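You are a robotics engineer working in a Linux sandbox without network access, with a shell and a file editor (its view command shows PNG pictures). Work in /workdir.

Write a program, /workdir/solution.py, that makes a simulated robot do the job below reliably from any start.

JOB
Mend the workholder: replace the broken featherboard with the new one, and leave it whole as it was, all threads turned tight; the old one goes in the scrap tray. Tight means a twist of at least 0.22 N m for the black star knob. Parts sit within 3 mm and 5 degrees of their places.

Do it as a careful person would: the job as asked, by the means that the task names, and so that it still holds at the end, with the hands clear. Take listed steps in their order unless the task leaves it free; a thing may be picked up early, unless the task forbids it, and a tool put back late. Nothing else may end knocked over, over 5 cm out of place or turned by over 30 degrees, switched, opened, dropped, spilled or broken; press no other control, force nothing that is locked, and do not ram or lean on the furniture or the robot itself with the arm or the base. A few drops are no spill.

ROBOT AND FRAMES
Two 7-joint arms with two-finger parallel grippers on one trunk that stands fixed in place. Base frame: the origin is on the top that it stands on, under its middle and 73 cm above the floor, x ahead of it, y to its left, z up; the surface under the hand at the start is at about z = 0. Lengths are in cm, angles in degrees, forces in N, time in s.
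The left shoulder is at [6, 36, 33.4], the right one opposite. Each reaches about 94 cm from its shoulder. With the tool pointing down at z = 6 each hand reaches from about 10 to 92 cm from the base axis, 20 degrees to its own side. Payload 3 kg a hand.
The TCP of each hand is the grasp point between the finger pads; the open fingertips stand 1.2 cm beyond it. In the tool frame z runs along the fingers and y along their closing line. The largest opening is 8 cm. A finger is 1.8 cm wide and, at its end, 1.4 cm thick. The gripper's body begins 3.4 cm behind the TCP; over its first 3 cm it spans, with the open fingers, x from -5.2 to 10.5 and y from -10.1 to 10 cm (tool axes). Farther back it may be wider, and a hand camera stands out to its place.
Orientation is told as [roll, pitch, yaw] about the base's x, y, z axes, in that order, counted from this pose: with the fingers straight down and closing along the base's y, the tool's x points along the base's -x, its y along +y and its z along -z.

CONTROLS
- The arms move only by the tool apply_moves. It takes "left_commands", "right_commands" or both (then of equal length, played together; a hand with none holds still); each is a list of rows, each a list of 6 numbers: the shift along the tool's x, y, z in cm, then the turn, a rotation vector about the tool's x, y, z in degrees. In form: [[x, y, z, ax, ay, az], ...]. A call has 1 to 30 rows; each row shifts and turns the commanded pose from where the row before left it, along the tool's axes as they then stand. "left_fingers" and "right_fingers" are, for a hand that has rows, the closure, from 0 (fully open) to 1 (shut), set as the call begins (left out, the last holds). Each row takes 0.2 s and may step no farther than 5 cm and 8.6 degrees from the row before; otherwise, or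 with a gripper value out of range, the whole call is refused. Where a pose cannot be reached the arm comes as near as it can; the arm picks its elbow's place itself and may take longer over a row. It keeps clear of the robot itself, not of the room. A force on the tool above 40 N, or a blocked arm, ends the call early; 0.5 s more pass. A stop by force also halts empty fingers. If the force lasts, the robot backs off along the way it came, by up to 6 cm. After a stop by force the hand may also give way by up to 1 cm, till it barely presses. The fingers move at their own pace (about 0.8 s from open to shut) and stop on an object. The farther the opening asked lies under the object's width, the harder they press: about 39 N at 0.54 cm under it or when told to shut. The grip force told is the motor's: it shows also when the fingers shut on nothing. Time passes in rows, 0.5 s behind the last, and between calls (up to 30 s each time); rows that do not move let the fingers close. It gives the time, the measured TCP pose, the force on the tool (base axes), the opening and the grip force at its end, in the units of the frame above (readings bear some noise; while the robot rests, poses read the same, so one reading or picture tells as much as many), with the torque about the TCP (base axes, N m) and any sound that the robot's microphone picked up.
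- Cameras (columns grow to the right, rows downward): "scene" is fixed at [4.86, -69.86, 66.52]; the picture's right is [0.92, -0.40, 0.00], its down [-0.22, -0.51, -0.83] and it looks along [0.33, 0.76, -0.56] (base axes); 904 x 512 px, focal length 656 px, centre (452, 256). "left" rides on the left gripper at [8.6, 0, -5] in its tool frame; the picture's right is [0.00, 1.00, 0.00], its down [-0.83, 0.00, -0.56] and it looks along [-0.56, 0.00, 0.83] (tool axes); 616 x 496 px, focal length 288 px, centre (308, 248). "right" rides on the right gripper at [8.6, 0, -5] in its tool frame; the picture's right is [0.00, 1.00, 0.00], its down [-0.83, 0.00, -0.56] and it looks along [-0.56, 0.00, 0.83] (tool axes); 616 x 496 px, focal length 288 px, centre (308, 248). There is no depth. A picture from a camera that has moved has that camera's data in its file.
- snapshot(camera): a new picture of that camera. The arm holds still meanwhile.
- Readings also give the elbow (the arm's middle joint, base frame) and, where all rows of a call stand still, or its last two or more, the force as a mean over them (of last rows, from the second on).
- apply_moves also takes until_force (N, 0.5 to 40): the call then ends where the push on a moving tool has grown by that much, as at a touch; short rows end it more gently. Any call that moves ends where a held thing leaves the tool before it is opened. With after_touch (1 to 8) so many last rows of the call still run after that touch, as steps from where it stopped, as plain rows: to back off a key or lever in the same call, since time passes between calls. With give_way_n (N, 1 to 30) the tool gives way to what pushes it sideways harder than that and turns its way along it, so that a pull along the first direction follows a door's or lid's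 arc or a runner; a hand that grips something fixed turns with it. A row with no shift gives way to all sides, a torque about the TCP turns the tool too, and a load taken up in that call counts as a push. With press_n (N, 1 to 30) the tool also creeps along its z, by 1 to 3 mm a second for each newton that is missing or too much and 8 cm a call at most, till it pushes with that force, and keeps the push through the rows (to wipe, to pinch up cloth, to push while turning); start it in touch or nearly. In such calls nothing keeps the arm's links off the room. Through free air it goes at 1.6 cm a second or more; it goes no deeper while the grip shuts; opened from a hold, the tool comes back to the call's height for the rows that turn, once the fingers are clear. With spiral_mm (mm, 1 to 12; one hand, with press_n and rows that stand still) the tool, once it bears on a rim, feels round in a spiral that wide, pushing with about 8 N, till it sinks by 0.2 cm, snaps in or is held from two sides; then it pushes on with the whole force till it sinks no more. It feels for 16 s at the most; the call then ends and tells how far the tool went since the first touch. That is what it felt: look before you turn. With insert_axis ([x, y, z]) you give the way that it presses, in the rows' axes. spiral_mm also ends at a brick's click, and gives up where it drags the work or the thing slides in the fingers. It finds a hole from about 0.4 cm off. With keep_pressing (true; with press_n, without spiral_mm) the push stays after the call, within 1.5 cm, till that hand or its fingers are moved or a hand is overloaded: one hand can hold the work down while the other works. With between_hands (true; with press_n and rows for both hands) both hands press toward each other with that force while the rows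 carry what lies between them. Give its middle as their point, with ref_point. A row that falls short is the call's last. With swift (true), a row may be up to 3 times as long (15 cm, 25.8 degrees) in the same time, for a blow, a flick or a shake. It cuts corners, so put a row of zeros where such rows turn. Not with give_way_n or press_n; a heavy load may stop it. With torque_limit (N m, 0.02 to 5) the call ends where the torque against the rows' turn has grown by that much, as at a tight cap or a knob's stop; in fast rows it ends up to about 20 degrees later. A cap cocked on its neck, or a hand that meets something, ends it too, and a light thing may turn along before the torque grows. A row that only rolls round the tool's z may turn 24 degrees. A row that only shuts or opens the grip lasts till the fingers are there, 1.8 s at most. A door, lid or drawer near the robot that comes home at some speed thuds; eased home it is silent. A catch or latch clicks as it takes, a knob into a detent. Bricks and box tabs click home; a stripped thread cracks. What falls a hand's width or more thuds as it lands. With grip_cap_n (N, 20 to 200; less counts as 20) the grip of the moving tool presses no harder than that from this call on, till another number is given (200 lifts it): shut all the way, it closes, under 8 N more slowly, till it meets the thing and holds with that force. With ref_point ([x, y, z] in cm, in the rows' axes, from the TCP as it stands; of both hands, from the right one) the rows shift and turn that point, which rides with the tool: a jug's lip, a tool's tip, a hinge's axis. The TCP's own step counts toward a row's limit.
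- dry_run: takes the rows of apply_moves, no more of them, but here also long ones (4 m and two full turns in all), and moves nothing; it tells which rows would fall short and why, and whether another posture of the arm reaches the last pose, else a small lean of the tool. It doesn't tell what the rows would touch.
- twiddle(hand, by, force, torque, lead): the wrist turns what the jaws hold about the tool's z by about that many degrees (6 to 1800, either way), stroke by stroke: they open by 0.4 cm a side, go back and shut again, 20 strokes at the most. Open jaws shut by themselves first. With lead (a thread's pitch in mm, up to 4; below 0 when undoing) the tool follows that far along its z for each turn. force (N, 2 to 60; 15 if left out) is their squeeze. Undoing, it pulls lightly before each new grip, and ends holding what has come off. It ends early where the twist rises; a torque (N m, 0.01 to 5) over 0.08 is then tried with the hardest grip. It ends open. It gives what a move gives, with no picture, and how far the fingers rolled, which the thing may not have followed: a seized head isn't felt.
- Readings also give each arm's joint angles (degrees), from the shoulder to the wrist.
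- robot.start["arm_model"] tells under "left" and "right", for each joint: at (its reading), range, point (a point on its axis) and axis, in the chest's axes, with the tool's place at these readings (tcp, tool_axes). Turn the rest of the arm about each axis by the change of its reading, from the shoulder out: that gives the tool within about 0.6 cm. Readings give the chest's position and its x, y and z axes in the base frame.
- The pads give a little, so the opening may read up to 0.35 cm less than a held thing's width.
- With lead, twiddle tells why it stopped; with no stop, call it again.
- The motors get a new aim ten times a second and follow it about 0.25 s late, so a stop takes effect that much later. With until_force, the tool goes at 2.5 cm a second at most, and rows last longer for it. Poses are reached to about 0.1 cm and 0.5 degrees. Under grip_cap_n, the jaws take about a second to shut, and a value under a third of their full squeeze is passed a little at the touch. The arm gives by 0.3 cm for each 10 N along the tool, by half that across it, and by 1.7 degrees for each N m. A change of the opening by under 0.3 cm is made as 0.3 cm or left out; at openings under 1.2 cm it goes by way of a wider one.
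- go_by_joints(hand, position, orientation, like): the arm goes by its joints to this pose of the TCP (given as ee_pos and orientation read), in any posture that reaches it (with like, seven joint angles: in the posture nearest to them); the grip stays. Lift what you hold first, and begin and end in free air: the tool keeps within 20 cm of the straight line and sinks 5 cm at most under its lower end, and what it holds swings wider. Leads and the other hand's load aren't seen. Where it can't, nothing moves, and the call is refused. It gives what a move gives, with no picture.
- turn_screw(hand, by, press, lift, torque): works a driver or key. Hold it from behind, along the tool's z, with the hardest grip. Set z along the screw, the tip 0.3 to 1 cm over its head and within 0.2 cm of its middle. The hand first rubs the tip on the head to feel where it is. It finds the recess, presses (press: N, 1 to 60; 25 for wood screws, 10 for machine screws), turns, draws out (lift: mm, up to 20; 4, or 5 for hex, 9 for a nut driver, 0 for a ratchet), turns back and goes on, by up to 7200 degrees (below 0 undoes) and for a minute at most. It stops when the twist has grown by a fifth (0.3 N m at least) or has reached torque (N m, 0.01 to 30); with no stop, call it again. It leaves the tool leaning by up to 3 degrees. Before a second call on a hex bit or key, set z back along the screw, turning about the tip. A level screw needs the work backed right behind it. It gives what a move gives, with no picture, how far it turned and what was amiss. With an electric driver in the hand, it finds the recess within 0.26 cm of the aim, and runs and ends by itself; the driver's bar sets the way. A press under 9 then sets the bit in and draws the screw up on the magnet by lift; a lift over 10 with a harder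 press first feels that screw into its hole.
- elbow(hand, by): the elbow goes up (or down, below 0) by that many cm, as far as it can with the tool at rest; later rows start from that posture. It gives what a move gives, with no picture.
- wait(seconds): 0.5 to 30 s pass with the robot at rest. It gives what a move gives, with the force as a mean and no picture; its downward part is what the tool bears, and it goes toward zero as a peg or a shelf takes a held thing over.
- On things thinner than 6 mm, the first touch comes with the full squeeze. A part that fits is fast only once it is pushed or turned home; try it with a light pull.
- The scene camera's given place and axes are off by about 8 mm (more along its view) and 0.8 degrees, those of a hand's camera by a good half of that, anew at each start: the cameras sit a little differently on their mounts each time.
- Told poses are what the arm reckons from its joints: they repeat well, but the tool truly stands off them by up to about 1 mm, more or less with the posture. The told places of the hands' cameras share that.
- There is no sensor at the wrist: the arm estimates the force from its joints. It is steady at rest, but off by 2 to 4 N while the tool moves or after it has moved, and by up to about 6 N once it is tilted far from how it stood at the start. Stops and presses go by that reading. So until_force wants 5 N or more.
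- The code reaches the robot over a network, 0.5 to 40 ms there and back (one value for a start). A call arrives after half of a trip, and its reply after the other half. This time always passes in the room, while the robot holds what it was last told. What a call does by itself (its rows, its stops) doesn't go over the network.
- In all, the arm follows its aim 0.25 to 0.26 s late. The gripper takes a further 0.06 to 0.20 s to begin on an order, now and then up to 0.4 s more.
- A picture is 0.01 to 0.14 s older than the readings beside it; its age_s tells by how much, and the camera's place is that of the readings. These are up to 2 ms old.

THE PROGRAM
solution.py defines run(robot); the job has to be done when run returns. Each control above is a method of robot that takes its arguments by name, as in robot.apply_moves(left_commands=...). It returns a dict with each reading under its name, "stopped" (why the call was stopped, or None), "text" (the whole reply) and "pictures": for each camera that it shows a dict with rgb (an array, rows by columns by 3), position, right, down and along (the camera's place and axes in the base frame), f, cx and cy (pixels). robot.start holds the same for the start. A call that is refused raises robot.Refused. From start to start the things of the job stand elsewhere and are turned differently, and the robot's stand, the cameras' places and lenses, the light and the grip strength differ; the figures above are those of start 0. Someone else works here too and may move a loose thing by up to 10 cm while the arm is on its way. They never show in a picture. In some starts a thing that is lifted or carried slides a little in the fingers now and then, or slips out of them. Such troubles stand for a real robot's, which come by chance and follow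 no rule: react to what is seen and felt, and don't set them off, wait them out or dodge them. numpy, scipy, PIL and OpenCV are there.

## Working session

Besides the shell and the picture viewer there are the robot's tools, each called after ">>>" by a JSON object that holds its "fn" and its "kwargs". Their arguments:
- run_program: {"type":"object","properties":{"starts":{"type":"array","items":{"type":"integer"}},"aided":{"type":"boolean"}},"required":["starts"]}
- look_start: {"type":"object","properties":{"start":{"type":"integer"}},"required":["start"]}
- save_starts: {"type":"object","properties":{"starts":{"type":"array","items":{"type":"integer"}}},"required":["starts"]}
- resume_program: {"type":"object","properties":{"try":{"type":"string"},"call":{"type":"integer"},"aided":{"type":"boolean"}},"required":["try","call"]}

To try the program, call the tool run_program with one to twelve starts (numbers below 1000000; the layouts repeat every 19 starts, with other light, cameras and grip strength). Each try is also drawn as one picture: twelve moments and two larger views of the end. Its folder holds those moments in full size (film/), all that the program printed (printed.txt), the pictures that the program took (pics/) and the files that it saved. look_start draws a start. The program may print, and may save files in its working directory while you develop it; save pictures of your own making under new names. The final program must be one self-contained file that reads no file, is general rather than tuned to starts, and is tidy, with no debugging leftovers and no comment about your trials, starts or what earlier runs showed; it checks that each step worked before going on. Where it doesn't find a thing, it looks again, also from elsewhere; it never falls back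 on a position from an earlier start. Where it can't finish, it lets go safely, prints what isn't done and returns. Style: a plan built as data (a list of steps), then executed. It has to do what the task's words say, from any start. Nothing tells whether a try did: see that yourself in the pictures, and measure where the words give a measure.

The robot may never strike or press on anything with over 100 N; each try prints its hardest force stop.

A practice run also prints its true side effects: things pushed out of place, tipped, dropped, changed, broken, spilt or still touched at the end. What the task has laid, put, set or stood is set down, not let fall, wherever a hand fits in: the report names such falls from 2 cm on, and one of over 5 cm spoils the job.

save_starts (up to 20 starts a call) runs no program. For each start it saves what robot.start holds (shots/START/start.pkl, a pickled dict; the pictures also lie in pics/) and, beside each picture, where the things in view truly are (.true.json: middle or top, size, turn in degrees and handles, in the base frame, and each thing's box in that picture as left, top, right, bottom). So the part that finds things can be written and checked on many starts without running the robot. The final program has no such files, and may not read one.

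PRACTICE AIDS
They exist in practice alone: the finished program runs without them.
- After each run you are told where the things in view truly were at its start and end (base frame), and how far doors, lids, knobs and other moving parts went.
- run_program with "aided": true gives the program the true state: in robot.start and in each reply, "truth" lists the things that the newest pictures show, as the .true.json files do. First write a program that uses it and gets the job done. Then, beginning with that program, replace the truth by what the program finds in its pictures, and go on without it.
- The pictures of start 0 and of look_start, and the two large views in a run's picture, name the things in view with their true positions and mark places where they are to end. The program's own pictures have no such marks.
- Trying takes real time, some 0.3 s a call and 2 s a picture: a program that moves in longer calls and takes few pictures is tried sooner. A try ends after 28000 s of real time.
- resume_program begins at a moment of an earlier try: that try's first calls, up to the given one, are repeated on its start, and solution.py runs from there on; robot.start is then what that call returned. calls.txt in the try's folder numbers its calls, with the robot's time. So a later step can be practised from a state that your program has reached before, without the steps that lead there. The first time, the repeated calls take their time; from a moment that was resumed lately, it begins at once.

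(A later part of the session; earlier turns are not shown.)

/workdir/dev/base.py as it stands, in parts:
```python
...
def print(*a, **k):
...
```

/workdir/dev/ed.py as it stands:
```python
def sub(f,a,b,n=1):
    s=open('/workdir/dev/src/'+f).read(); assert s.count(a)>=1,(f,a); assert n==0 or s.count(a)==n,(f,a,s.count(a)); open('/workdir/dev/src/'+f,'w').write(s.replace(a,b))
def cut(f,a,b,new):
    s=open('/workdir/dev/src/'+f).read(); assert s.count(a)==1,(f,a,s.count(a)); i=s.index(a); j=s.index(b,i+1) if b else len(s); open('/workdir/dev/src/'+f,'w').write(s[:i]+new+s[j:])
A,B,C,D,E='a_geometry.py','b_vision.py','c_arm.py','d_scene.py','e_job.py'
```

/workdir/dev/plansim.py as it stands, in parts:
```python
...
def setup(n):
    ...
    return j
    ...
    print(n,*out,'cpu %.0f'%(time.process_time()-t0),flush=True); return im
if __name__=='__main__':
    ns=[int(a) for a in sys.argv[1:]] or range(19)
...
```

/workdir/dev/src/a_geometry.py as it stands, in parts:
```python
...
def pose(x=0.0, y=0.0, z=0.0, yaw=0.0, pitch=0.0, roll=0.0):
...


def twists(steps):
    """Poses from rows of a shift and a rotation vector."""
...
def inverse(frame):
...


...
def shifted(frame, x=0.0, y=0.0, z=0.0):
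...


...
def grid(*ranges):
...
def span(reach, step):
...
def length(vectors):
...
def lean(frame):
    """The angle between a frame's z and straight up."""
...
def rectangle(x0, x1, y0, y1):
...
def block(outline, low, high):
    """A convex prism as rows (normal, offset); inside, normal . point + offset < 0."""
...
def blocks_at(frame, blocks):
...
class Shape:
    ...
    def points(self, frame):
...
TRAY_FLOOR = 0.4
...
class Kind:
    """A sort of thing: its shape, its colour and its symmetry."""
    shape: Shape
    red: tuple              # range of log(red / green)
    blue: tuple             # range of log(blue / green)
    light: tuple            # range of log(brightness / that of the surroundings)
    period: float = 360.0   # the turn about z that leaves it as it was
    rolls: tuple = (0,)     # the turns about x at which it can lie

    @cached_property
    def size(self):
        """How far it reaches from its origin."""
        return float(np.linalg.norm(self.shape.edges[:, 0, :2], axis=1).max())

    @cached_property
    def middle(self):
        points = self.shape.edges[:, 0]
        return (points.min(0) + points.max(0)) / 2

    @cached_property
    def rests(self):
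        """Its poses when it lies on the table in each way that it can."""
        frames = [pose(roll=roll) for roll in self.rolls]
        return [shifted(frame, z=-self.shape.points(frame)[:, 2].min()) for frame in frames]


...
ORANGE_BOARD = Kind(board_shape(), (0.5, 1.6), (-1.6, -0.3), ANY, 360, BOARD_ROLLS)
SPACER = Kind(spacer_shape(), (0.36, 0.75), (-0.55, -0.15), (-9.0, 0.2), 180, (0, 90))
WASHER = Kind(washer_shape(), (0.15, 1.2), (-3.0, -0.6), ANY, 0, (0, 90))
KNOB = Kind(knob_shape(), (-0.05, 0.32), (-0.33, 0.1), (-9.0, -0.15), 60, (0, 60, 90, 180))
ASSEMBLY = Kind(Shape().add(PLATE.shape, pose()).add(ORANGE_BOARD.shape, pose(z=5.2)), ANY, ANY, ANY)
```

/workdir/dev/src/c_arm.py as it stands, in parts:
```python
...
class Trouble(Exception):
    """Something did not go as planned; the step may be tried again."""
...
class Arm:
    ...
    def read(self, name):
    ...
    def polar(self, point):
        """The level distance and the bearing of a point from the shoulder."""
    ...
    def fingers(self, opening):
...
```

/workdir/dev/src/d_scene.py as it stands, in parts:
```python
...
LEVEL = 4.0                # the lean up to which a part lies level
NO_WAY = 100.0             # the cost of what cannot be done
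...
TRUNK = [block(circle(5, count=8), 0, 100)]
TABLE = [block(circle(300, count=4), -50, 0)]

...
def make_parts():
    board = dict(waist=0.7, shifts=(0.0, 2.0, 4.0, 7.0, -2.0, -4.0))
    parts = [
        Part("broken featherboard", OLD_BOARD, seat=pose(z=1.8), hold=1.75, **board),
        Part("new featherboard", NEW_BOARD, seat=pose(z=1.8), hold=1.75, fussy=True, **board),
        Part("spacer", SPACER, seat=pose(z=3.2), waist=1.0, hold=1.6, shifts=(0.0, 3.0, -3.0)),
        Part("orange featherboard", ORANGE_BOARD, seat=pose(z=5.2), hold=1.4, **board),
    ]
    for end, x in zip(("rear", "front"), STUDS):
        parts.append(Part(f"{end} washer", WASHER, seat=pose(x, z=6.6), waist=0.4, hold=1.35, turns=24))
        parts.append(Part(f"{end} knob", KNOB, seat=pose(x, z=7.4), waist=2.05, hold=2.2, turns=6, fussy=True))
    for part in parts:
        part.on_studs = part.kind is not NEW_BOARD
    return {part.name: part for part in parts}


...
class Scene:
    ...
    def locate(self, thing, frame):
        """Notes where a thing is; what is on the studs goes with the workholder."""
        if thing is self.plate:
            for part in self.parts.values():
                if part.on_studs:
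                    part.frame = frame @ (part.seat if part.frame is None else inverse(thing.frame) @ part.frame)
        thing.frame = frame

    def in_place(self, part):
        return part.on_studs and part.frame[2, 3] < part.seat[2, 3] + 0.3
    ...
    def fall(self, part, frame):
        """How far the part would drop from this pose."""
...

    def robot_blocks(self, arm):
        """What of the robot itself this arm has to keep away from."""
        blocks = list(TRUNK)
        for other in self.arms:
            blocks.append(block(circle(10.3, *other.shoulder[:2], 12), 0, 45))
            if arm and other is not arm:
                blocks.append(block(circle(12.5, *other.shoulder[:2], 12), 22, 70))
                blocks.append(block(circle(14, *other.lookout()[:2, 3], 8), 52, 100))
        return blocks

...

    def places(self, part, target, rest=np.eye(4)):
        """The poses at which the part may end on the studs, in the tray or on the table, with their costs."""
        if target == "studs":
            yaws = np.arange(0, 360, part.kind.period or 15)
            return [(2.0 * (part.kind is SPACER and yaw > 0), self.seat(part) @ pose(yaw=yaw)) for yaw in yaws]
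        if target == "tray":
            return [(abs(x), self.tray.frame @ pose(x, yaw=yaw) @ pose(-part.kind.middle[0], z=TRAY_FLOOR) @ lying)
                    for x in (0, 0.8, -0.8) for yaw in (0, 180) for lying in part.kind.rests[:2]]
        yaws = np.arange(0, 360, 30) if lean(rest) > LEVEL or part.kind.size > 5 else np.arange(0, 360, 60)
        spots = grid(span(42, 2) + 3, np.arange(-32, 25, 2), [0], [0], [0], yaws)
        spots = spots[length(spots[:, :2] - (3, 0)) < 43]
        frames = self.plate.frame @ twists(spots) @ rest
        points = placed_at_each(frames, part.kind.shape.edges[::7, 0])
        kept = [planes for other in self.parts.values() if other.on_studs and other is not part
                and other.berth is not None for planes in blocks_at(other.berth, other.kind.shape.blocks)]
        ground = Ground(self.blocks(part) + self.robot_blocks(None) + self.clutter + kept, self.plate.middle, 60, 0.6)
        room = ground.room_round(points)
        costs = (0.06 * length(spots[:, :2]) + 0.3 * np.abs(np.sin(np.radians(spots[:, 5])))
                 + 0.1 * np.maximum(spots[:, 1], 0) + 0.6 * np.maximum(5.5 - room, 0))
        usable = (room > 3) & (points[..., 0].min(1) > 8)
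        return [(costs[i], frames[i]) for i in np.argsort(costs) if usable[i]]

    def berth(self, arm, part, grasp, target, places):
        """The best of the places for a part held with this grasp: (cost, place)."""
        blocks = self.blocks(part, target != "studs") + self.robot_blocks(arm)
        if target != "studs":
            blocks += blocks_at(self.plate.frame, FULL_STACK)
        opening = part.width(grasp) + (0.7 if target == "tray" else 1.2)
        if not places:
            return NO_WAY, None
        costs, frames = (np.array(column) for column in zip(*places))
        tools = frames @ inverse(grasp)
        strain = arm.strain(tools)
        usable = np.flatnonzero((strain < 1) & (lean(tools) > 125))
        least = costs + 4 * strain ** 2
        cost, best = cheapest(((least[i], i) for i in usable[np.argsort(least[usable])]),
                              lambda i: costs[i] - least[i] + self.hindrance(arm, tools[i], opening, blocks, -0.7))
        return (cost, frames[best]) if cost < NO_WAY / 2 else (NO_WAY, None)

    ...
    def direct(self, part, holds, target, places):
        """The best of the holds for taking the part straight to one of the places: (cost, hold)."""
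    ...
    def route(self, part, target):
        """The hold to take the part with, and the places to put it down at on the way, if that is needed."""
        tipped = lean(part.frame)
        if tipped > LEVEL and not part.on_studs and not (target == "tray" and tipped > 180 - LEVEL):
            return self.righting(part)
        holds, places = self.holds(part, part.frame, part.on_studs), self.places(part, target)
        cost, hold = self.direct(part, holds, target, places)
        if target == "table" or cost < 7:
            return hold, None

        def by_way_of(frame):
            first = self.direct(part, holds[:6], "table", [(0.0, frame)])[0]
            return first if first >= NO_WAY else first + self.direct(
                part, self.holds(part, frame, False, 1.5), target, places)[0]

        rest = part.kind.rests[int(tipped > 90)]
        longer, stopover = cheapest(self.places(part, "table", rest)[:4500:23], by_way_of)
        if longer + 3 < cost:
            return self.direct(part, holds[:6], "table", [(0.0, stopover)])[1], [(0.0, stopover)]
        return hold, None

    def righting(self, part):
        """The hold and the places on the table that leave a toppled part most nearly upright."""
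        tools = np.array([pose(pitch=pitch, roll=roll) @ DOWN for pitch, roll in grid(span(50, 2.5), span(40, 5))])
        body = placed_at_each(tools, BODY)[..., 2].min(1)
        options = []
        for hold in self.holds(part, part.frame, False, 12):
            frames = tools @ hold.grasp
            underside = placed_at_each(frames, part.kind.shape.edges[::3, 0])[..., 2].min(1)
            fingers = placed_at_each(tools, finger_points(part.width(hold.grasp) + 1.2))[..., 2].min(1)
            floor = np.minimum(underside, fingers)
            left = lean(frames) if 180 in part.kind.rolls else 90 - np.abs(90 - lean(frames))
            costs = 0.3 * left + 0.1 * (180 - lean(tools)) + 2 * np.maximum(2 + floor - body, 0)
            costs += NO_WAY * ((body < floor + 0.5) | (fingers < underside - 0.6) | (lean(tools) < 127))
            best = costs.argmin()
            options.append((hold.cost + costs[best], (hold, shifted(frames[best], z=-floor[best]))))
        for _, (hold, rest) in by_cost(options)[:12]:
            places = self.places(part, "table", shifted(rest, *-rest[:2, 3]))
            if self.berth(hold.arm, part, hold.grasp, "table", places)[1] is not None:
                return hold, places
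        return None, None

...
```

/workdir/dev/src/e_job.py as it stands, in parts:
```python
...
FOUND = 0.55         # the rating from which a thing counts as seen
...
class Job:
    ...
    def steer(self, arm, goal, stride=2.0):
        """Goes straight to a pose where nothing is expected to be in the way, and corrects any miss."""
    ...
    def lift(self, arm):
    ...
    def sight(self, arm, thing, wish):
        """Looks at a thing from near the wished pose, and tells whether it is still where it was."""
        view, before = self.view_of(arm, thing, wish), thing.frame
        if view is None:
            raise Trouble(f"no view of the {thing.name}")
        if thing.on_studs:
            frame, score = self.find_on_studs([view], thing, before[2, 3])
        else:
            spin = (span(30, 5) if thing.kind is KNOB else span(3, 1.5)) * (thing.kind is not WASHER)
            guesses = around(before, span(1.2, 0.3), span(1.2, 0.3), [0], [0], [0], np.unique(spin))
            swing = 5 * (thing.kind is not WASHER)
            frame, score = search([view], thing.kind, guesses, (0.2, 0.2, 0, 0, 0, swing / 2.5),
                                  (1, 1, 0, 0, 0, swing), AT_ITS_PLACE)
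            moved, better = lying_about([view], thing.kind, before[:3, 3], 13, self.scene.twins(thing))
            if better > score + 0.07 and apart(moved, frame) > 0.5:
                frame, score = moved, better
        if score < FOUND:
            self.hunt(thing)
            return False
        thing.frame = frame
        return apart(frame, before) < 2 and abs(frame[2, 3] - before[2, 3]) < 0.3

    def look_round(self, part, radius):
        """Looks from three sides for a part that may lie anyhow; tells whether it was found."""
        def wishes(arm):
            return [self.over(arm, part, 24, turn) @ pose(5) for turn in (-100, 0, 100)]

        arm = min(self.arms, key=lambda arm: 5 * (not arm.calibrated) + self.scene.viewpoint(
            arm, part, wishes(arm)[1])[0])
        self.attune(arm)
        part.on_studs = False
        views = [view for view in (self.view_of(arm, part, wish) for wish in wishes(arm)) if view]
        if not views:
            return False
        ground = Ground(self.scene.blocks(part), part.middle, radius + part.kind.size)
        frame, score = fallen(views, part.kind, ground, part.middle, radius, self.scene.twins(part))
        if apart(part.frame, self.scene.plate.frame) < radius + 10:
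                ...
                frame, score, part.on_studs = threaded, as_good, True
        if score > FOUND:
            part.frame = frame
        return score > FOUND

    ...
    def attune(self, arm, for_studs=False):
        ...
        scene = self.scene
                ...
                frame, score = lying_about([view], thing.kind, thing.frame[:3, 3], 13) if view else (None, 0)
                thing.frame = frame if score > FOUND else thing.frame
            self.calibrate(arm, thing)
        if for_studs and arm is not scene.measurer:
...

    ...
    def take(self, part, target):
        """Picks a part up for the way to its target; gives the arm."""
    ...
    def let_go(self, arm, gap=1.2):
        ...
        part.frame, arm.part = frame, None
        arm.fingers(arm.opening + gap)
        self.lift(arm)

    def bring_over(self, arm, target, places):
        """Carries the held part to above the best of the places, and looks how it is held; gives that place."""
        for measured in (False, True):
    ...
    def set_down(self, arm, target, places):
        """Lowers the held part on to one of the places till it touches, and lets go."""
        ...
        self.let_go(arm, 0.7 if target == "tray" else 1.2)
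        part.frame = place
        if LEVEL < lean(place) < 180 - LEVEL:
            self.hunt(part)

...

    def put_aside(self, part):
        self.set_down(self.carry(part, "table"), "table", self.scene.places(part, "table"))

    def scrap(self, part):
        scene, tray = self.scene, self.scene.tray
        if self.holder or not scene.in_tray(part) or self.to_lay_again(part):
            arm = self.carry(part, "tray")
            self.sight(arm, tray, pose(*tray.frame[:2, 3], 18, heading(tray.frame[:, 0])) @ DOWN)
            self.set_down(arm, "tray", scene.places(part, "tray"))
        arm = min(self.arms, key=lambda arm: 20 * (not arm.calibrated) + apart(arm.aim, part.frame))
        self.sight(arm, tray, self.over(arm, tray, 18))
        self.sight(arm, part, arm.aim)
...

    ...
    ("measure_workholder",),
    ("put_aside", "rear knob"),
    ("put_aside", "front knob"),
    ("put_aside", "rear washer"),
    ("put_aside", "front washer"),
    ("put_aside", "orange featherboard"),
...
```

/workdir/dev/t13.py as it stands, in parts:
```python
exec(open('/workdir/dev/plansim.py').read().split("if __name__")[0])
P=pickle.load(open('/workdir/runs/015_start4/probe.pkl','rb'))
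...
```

```bash
cd /workdir; cat > /tmp/e5.py <<'EOF'
exec(open('/workdir/dev/ed.py').read())
sub(D,"TABLE = [","WALLS = [block(rectangle(-200, -57, -200, 200), 0, 100), block(rectangle(-200, 200, 38, 200), 0, 100)]\nTABLE = [")
sub(D,"robot_blocks","bounds",0)
sub(D,'''        """What of the robot itself this arm has to keep away from."""
        blocks = list(TRUNK)
''','''        """What of the robot itself and of the bench's corner an arm has to keep away from."""
        blocks = TRUNK + ([] if self.plate.frame is None else blocks_at(self.plate.frame, WALLS))
''')
sub(A,"    rolls: tuple = (0,)     # the turns about x at which it can lie\n","    rolls: tuple = (0,)     # the turns about x at which it can lie\n    tipping: float = 70.0   # the lean from which it still tips toward upright\n")
sub(A,"180, (0, 90))","180, (0, 90), 58)")
sub(A,"(0, 60, 90, 180))","(0, 60, 90, 180), 108)")
sub(D,'''        thing.frame = frame

''','''        elif thing.kind.period == 180 and thing.frame is not None and frame[:, 0] @ thing.frame[:, 0] < 0:
            frame = frame @ pose(yaw=180)
        thing.frame = frame

''')
sub(E,'''            return False
        thing.frame = frame
''','''            return False
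        self.scene.locate(thing, frame)
''')
sub(E,'''            part.frame = frame
        return score > FOUND''','''            self.scene.locate(part, frame)
        return score > FOUND''')
sub(E,'''                thing.frame = frame if score > FOUND else thing.frame
''','''                if score > FOUND:
                    scene.locate(thing, frame)
''')
sub(D,'''        spots = spots[length(spots[:, :2] - (3, 0)) < 43]
        frames = self.plate.frame @ twists(spots) @ rest
''','''        spots = spots[length(spots[:, :2] - (3, 0)) < 43]
        frames = self.plate.frame @ twists(spots) @ rest
        in_reach = np.any([np.abs(arm.polar(frames[:, :3, 3])[0] - 53) < 22 for arm in self.arms], axis=0)
''')
sub(D,"+ 0.6 * np.maximum(5.5 - room, 0))\n        usable = (room > 3) &","+ 0.6 * np.maximum(5 + 0.4 * points[0, :, 2].max() - room, 0))\n        usable = in_reach & (room > 3) &")
sub(D,"(lean(tools) > 125))","(lean(tools) > 100))")
cut(D,"        tipped = lean(part.frame)\n        if tipped > LEVEL and not","        def by_way_of",'''        tipped = lean(part.frame)
        toppled = tipped > LEVEL and not part.on_studs
        if toppled and target != "tray":
            return self.righting(part)
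        holds, places = self.holds(part, part.frame, part.on_studs), self.places(part, target)
        cost, hold = self.direct(part, holds, target, places)
        if target == "table" or cost < 7 + 5 * toppled:
            return hold, None
        if toppled and tipped < 180 - LEVEL:
            return (hold, None) if hold else self.righting(part)

''')
sub(D,"grid(span(50, 2.5), span(40, 5))","grid(span(75, 2.5), span(40, 5))")
sub(D,'''            costs += NO_WAY * ((body < floor + 0.5) | (fingers < underside - 0.6) | (lean(tools) < 127))
            best = costs.argmin()
            options.append((hold.cost + costs[best], (hold, shifted(frames[best], z=-floor[best]))))
''','''            undecided = (left > part.kind.tipping) & (left < 180 - LEVEL)
            costs += NO_WAY * ((body < floor + 0.5) | (fingers < underside - 0.6) | (lean(tools) < 102) | undecided)
            best = costs.argmin()
            if costs[best] < NO_WAY:
                options.append((hold.cost + costs[best], (hold, shifted(frames[best], z=-floor[best]))))
''')
sub(D,"self.holds(part, part.frame, False, 12)","self.holds(part, part.frame, False, 14)")
sub(E,'''        arm.fingers(arm.opening + gap)
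        self.lift(arm)
''','''        arm.fingers(arm.opening + gap)
        if lean(arm.aim) < 160:
            self.steer(arm, arm.aim @ pose(z=-9 * length(arm.aim[:2, 2])))
        self.lift(arm)
''')
sub(E,"        part.frame = place\n","        part.frame = shifted(place, z=-self.scene.fall(part, place))\n")
cut(E,"    def put_aside(self","    def scrap",'''    def put_aside(self, part):
        for _ in range(6):
            if not self.holder and self.scene.lies_ready(part):
                return
            arm = self.holder or self.take(part, "table")
            self.set_down(arm, "table", arm.stopover or self.scene.places(part, "table"))
            if lean(part.frame) < LEVEL:
                return
        raise Trouble(f"the {part.name} does not get to lie flat")

''')
sub(D,'''    def places(self, part, target''','''    def lies_ready(self, part):
        """Whether a part lies upright on the table, where it is easy to take."""
        flat = lean(part.frame) < LEVEL and part.frame[2, 3] < TRAY_FLOOR / 2
        return flat and any(hold.plain and hold.cost < 2 for hold in self.holds(part, part.frame, False, 2))

    def places(self, part, target''')
EOF
python3 /tmp/e5.py; cat > dev/t14.py <<'EOF'
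exec(open('/workdir/dev/plansim.py').read().split("if __name__")[0])
rng=np.random.default_rng(int(sys.argv[1]))
def parked(n):
    j=setup(n); sc=j.scene
    for a in j.arms: a.calibrated=True
    for nm in ("rear knob","front knob","rear washer","front washer","orange featherboard","spacer"):
        p=sc.parts[nm]; p.on_studs=False; p.frame=sc.places(p,'table')[0][1]
    return j
for n in map(int,sys.argv[2:]):
  for nm,roll in (("orange featherboard",180),("orange featherboard",90),("rear knob",180),("rear knob",90),("rear knob",60),("spacer",90),("rear washer",90)):
    j=parked(n); sc=j.scene; p=sc.parts[nm]; rest=p.kind.rests[p.kind.rolls.index(roll)]
    pl=sc.places(p,'table',rest); p.frame=pl[rng.integers(min(len(pl),1500))][1]
    t=time.process_time(); h,st=sc.route(p,'studs')
    if h is None: print(n,nm[:8],roll,'NONE',p.frame[:2,3]); continue
    c,place=sc.berth(h.arm,p,h.grasp,'table',st)
    print(n,nm[:8],roll,h.arm.side[0],'cost %.0f+%.0f pick %.0f rel %.0f z %.1f left %.0f cpu %.0f'%(h.cost,c,180-lean(p.frame@inverse(h.grasp)),180-lean(place@inverse(h.grasp)),(place@inverse(h.grasp))[2,3],lean(place),time.process_time()-t),inverse(h.grasp)[:3,3],flush=True)
EOF
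export OMP_NUM_THREADS=1 OPENBLAS_NUM_THREADS=1; python3 dev/t14.py 1 1 5 > /tmp/p1 2>&1 & python3 dev/t14.py 2 4 12 > /tmp/p2 2>&1; wait; cat /tmp/p1 /tmp/p2
```

```text
1 orange f 180 l cost 4+3 pick 0 rel 2 z 1.9 left 178 cpu 2 [2. 0. 0.]
1 orange f 90 l cost 3+5 pick 0 rel 37 z 5.3 left 56 cpu 2 [0.  0.7 0.7]
1 rear kno 180 l cost 8+6 pick 15 rel 57 z 2.8 left 108 cpu 5 [0.3 0.  0.9]
1 rear kno 90 l cost 5+3 pick 15 rel 42 z 2.4 left 33 cpu 1 [0.  0.1 2.1]
1 rear kno 60 r cost 10+3 pick 30 rel 42 z 2.3 left 48 cpu 2 [0.  0.2 2. ]
1 spacer 90 l cost 11+3 pick 30 rel 40 z 5.7 left 130 cpu 1 [-3.3  0.5  1. ]
1 rear was 90 r cost 4+3 pick 15 rel 37 z 1.9 left 142 cpu 1 [0.  0.9 0.2]
5 orange f 180 r cost 2+2 pick 0 rel 2 z 1.7 left 178 cpu 2 [-0. -0.  0.]
5 orange f 90 l cost 4+3 pick 0 rel 42 z 6.6 left 52 cpu 2 [-4.   0.7  0.7]
5 rear kno 180 l cost 7+5 pick 15 rel 57 z 2.8 left 108 cpu 7 [-0.1  0.3  0.9]
5 rear kno 90 r cost 7+3 pick 15 rel 48 z 2.9 left 28 cpu 2 [0.  0.8 2.3]
5 rear kno 60 l cost 5+3 pick 15 rel 40 z 2.3 left 5 cpu 1 [0.  0.1 2.2]
5 spacer 90 l cost 6+3 pick 15 rel 42 z 6.2 left 52 cpu 1 [-3.2  0.6  1. ]
5 rear was 90 l cost 4+3 pick 15 rel 37 z 1.9 left 38 cpu 1 [0.  0.9 0.6]
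4 orange f 180 NONE [ 22.  -28.3]
4 orange f 90 NONE [ 23.4 -15.6]
4 rear kno 180 r cost 10+6 pick 15 rel 57 z 2.8 left 108 cpu 2 [ 0.1 -0.3  0.9]
4 rear kno 90 NONE [ 14.9 -18.4]
4 rear kno 60 NONE [ 16.3 -19.8]
4 spacer 90 r cost 6+10 pick 15 rel 42 z 6.2 left 52 cpu 1 [-3.2  0.6  1. ]
4 rear was 90 l cost 7+4 pick 15 rel 20 z 2.2 left 55 cpu 1 [0.  0.9 0.6]
12 orange f 180 r cost 13+3 pick 45 rel 78 z 12.0 left 58 cpu 2 [-1.   0.  -0.3]
12 orange f 90 l cost 4+3 pick 0 rel 43 z 6.5 left 52 cpu 3 [-2.   0.7  0.7]
12 rear kno 180 r cost 7+5 pick 15 rel 57 z 2.8 left 108 cpu 7 [ 0.1 -0.3  0.9]
12 rear kno 90 r cost 6+2 pick 15 rel 42 z 2.4 left 33 cpu 1 [0.  0.1 2.1]
12 rear kno 60 r cost 8+3 pick 15 rel 20 z 2.2 left 55 cpu 1 [0.  0.1 2.1]
12 spacer 90 NONE [62.5 24.5]
12 rear was 90 l cost 10+2 pick 45 rel 18 z 1.9 left 28 cpu 1 [0.  0.7 1.1]
```

```bash
cd /workdir; ls; ls dev dev/src; wc -l dev/src/*.py solution.py; cat dev/build.sh
```

```text
dev
layouts.txt
m.png
m0.png
m1.png
pics
runs
shots
solution.py
start0
dev:
base.py
build.sh
bundle.pkl
bundle.py
calls.py
colstat.py
data.py
e1.py
e2.py
e3.py
e4.py
e5.py
e6.py
e7.py
ed.py
harness.py
lay.pkl
lg.sh
lib.py
mklay.py
mont.py
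mount0.pkl
mount1.pkl
mount11.pkl
mount2.pkl
mount3.pkl
mount4.pkl
mount6.pkl
mount9.pkl
ortho.py
ov.sh
plansim.py
rect.py
slips.py
src
src_v1
src_v2
src_v3
t1.py
t10.py
t11.py
t12.py
t13.py
t14.py
t2.py
t3.py
t4.py
t5.py
t6.py
t7.py
t8.py
t9.py

dev/src:
a_geometry.py
b_vision.py
c_arm.py
d_scene.py
e_job.py
   343 dev/src/a_geometry.py
   308 dev/src/b_vision.py
   226 dev/src/c_arm.py
   344 dev/src/d_scene.py
   618 dev/src/e_job.py
  1887 solution.py
  3726 total
#!/bin/sh
cd /workdir
if [ "$1" = final ]; then cat dev/src/[a-z]_*.py > solution.py; else cat dev/src/[a-z]_*.py dev/harness.py > solution.py; fi
python3 -c "import ast;ast.parse(open('solution.py').read())" && wc -l solution.py
```

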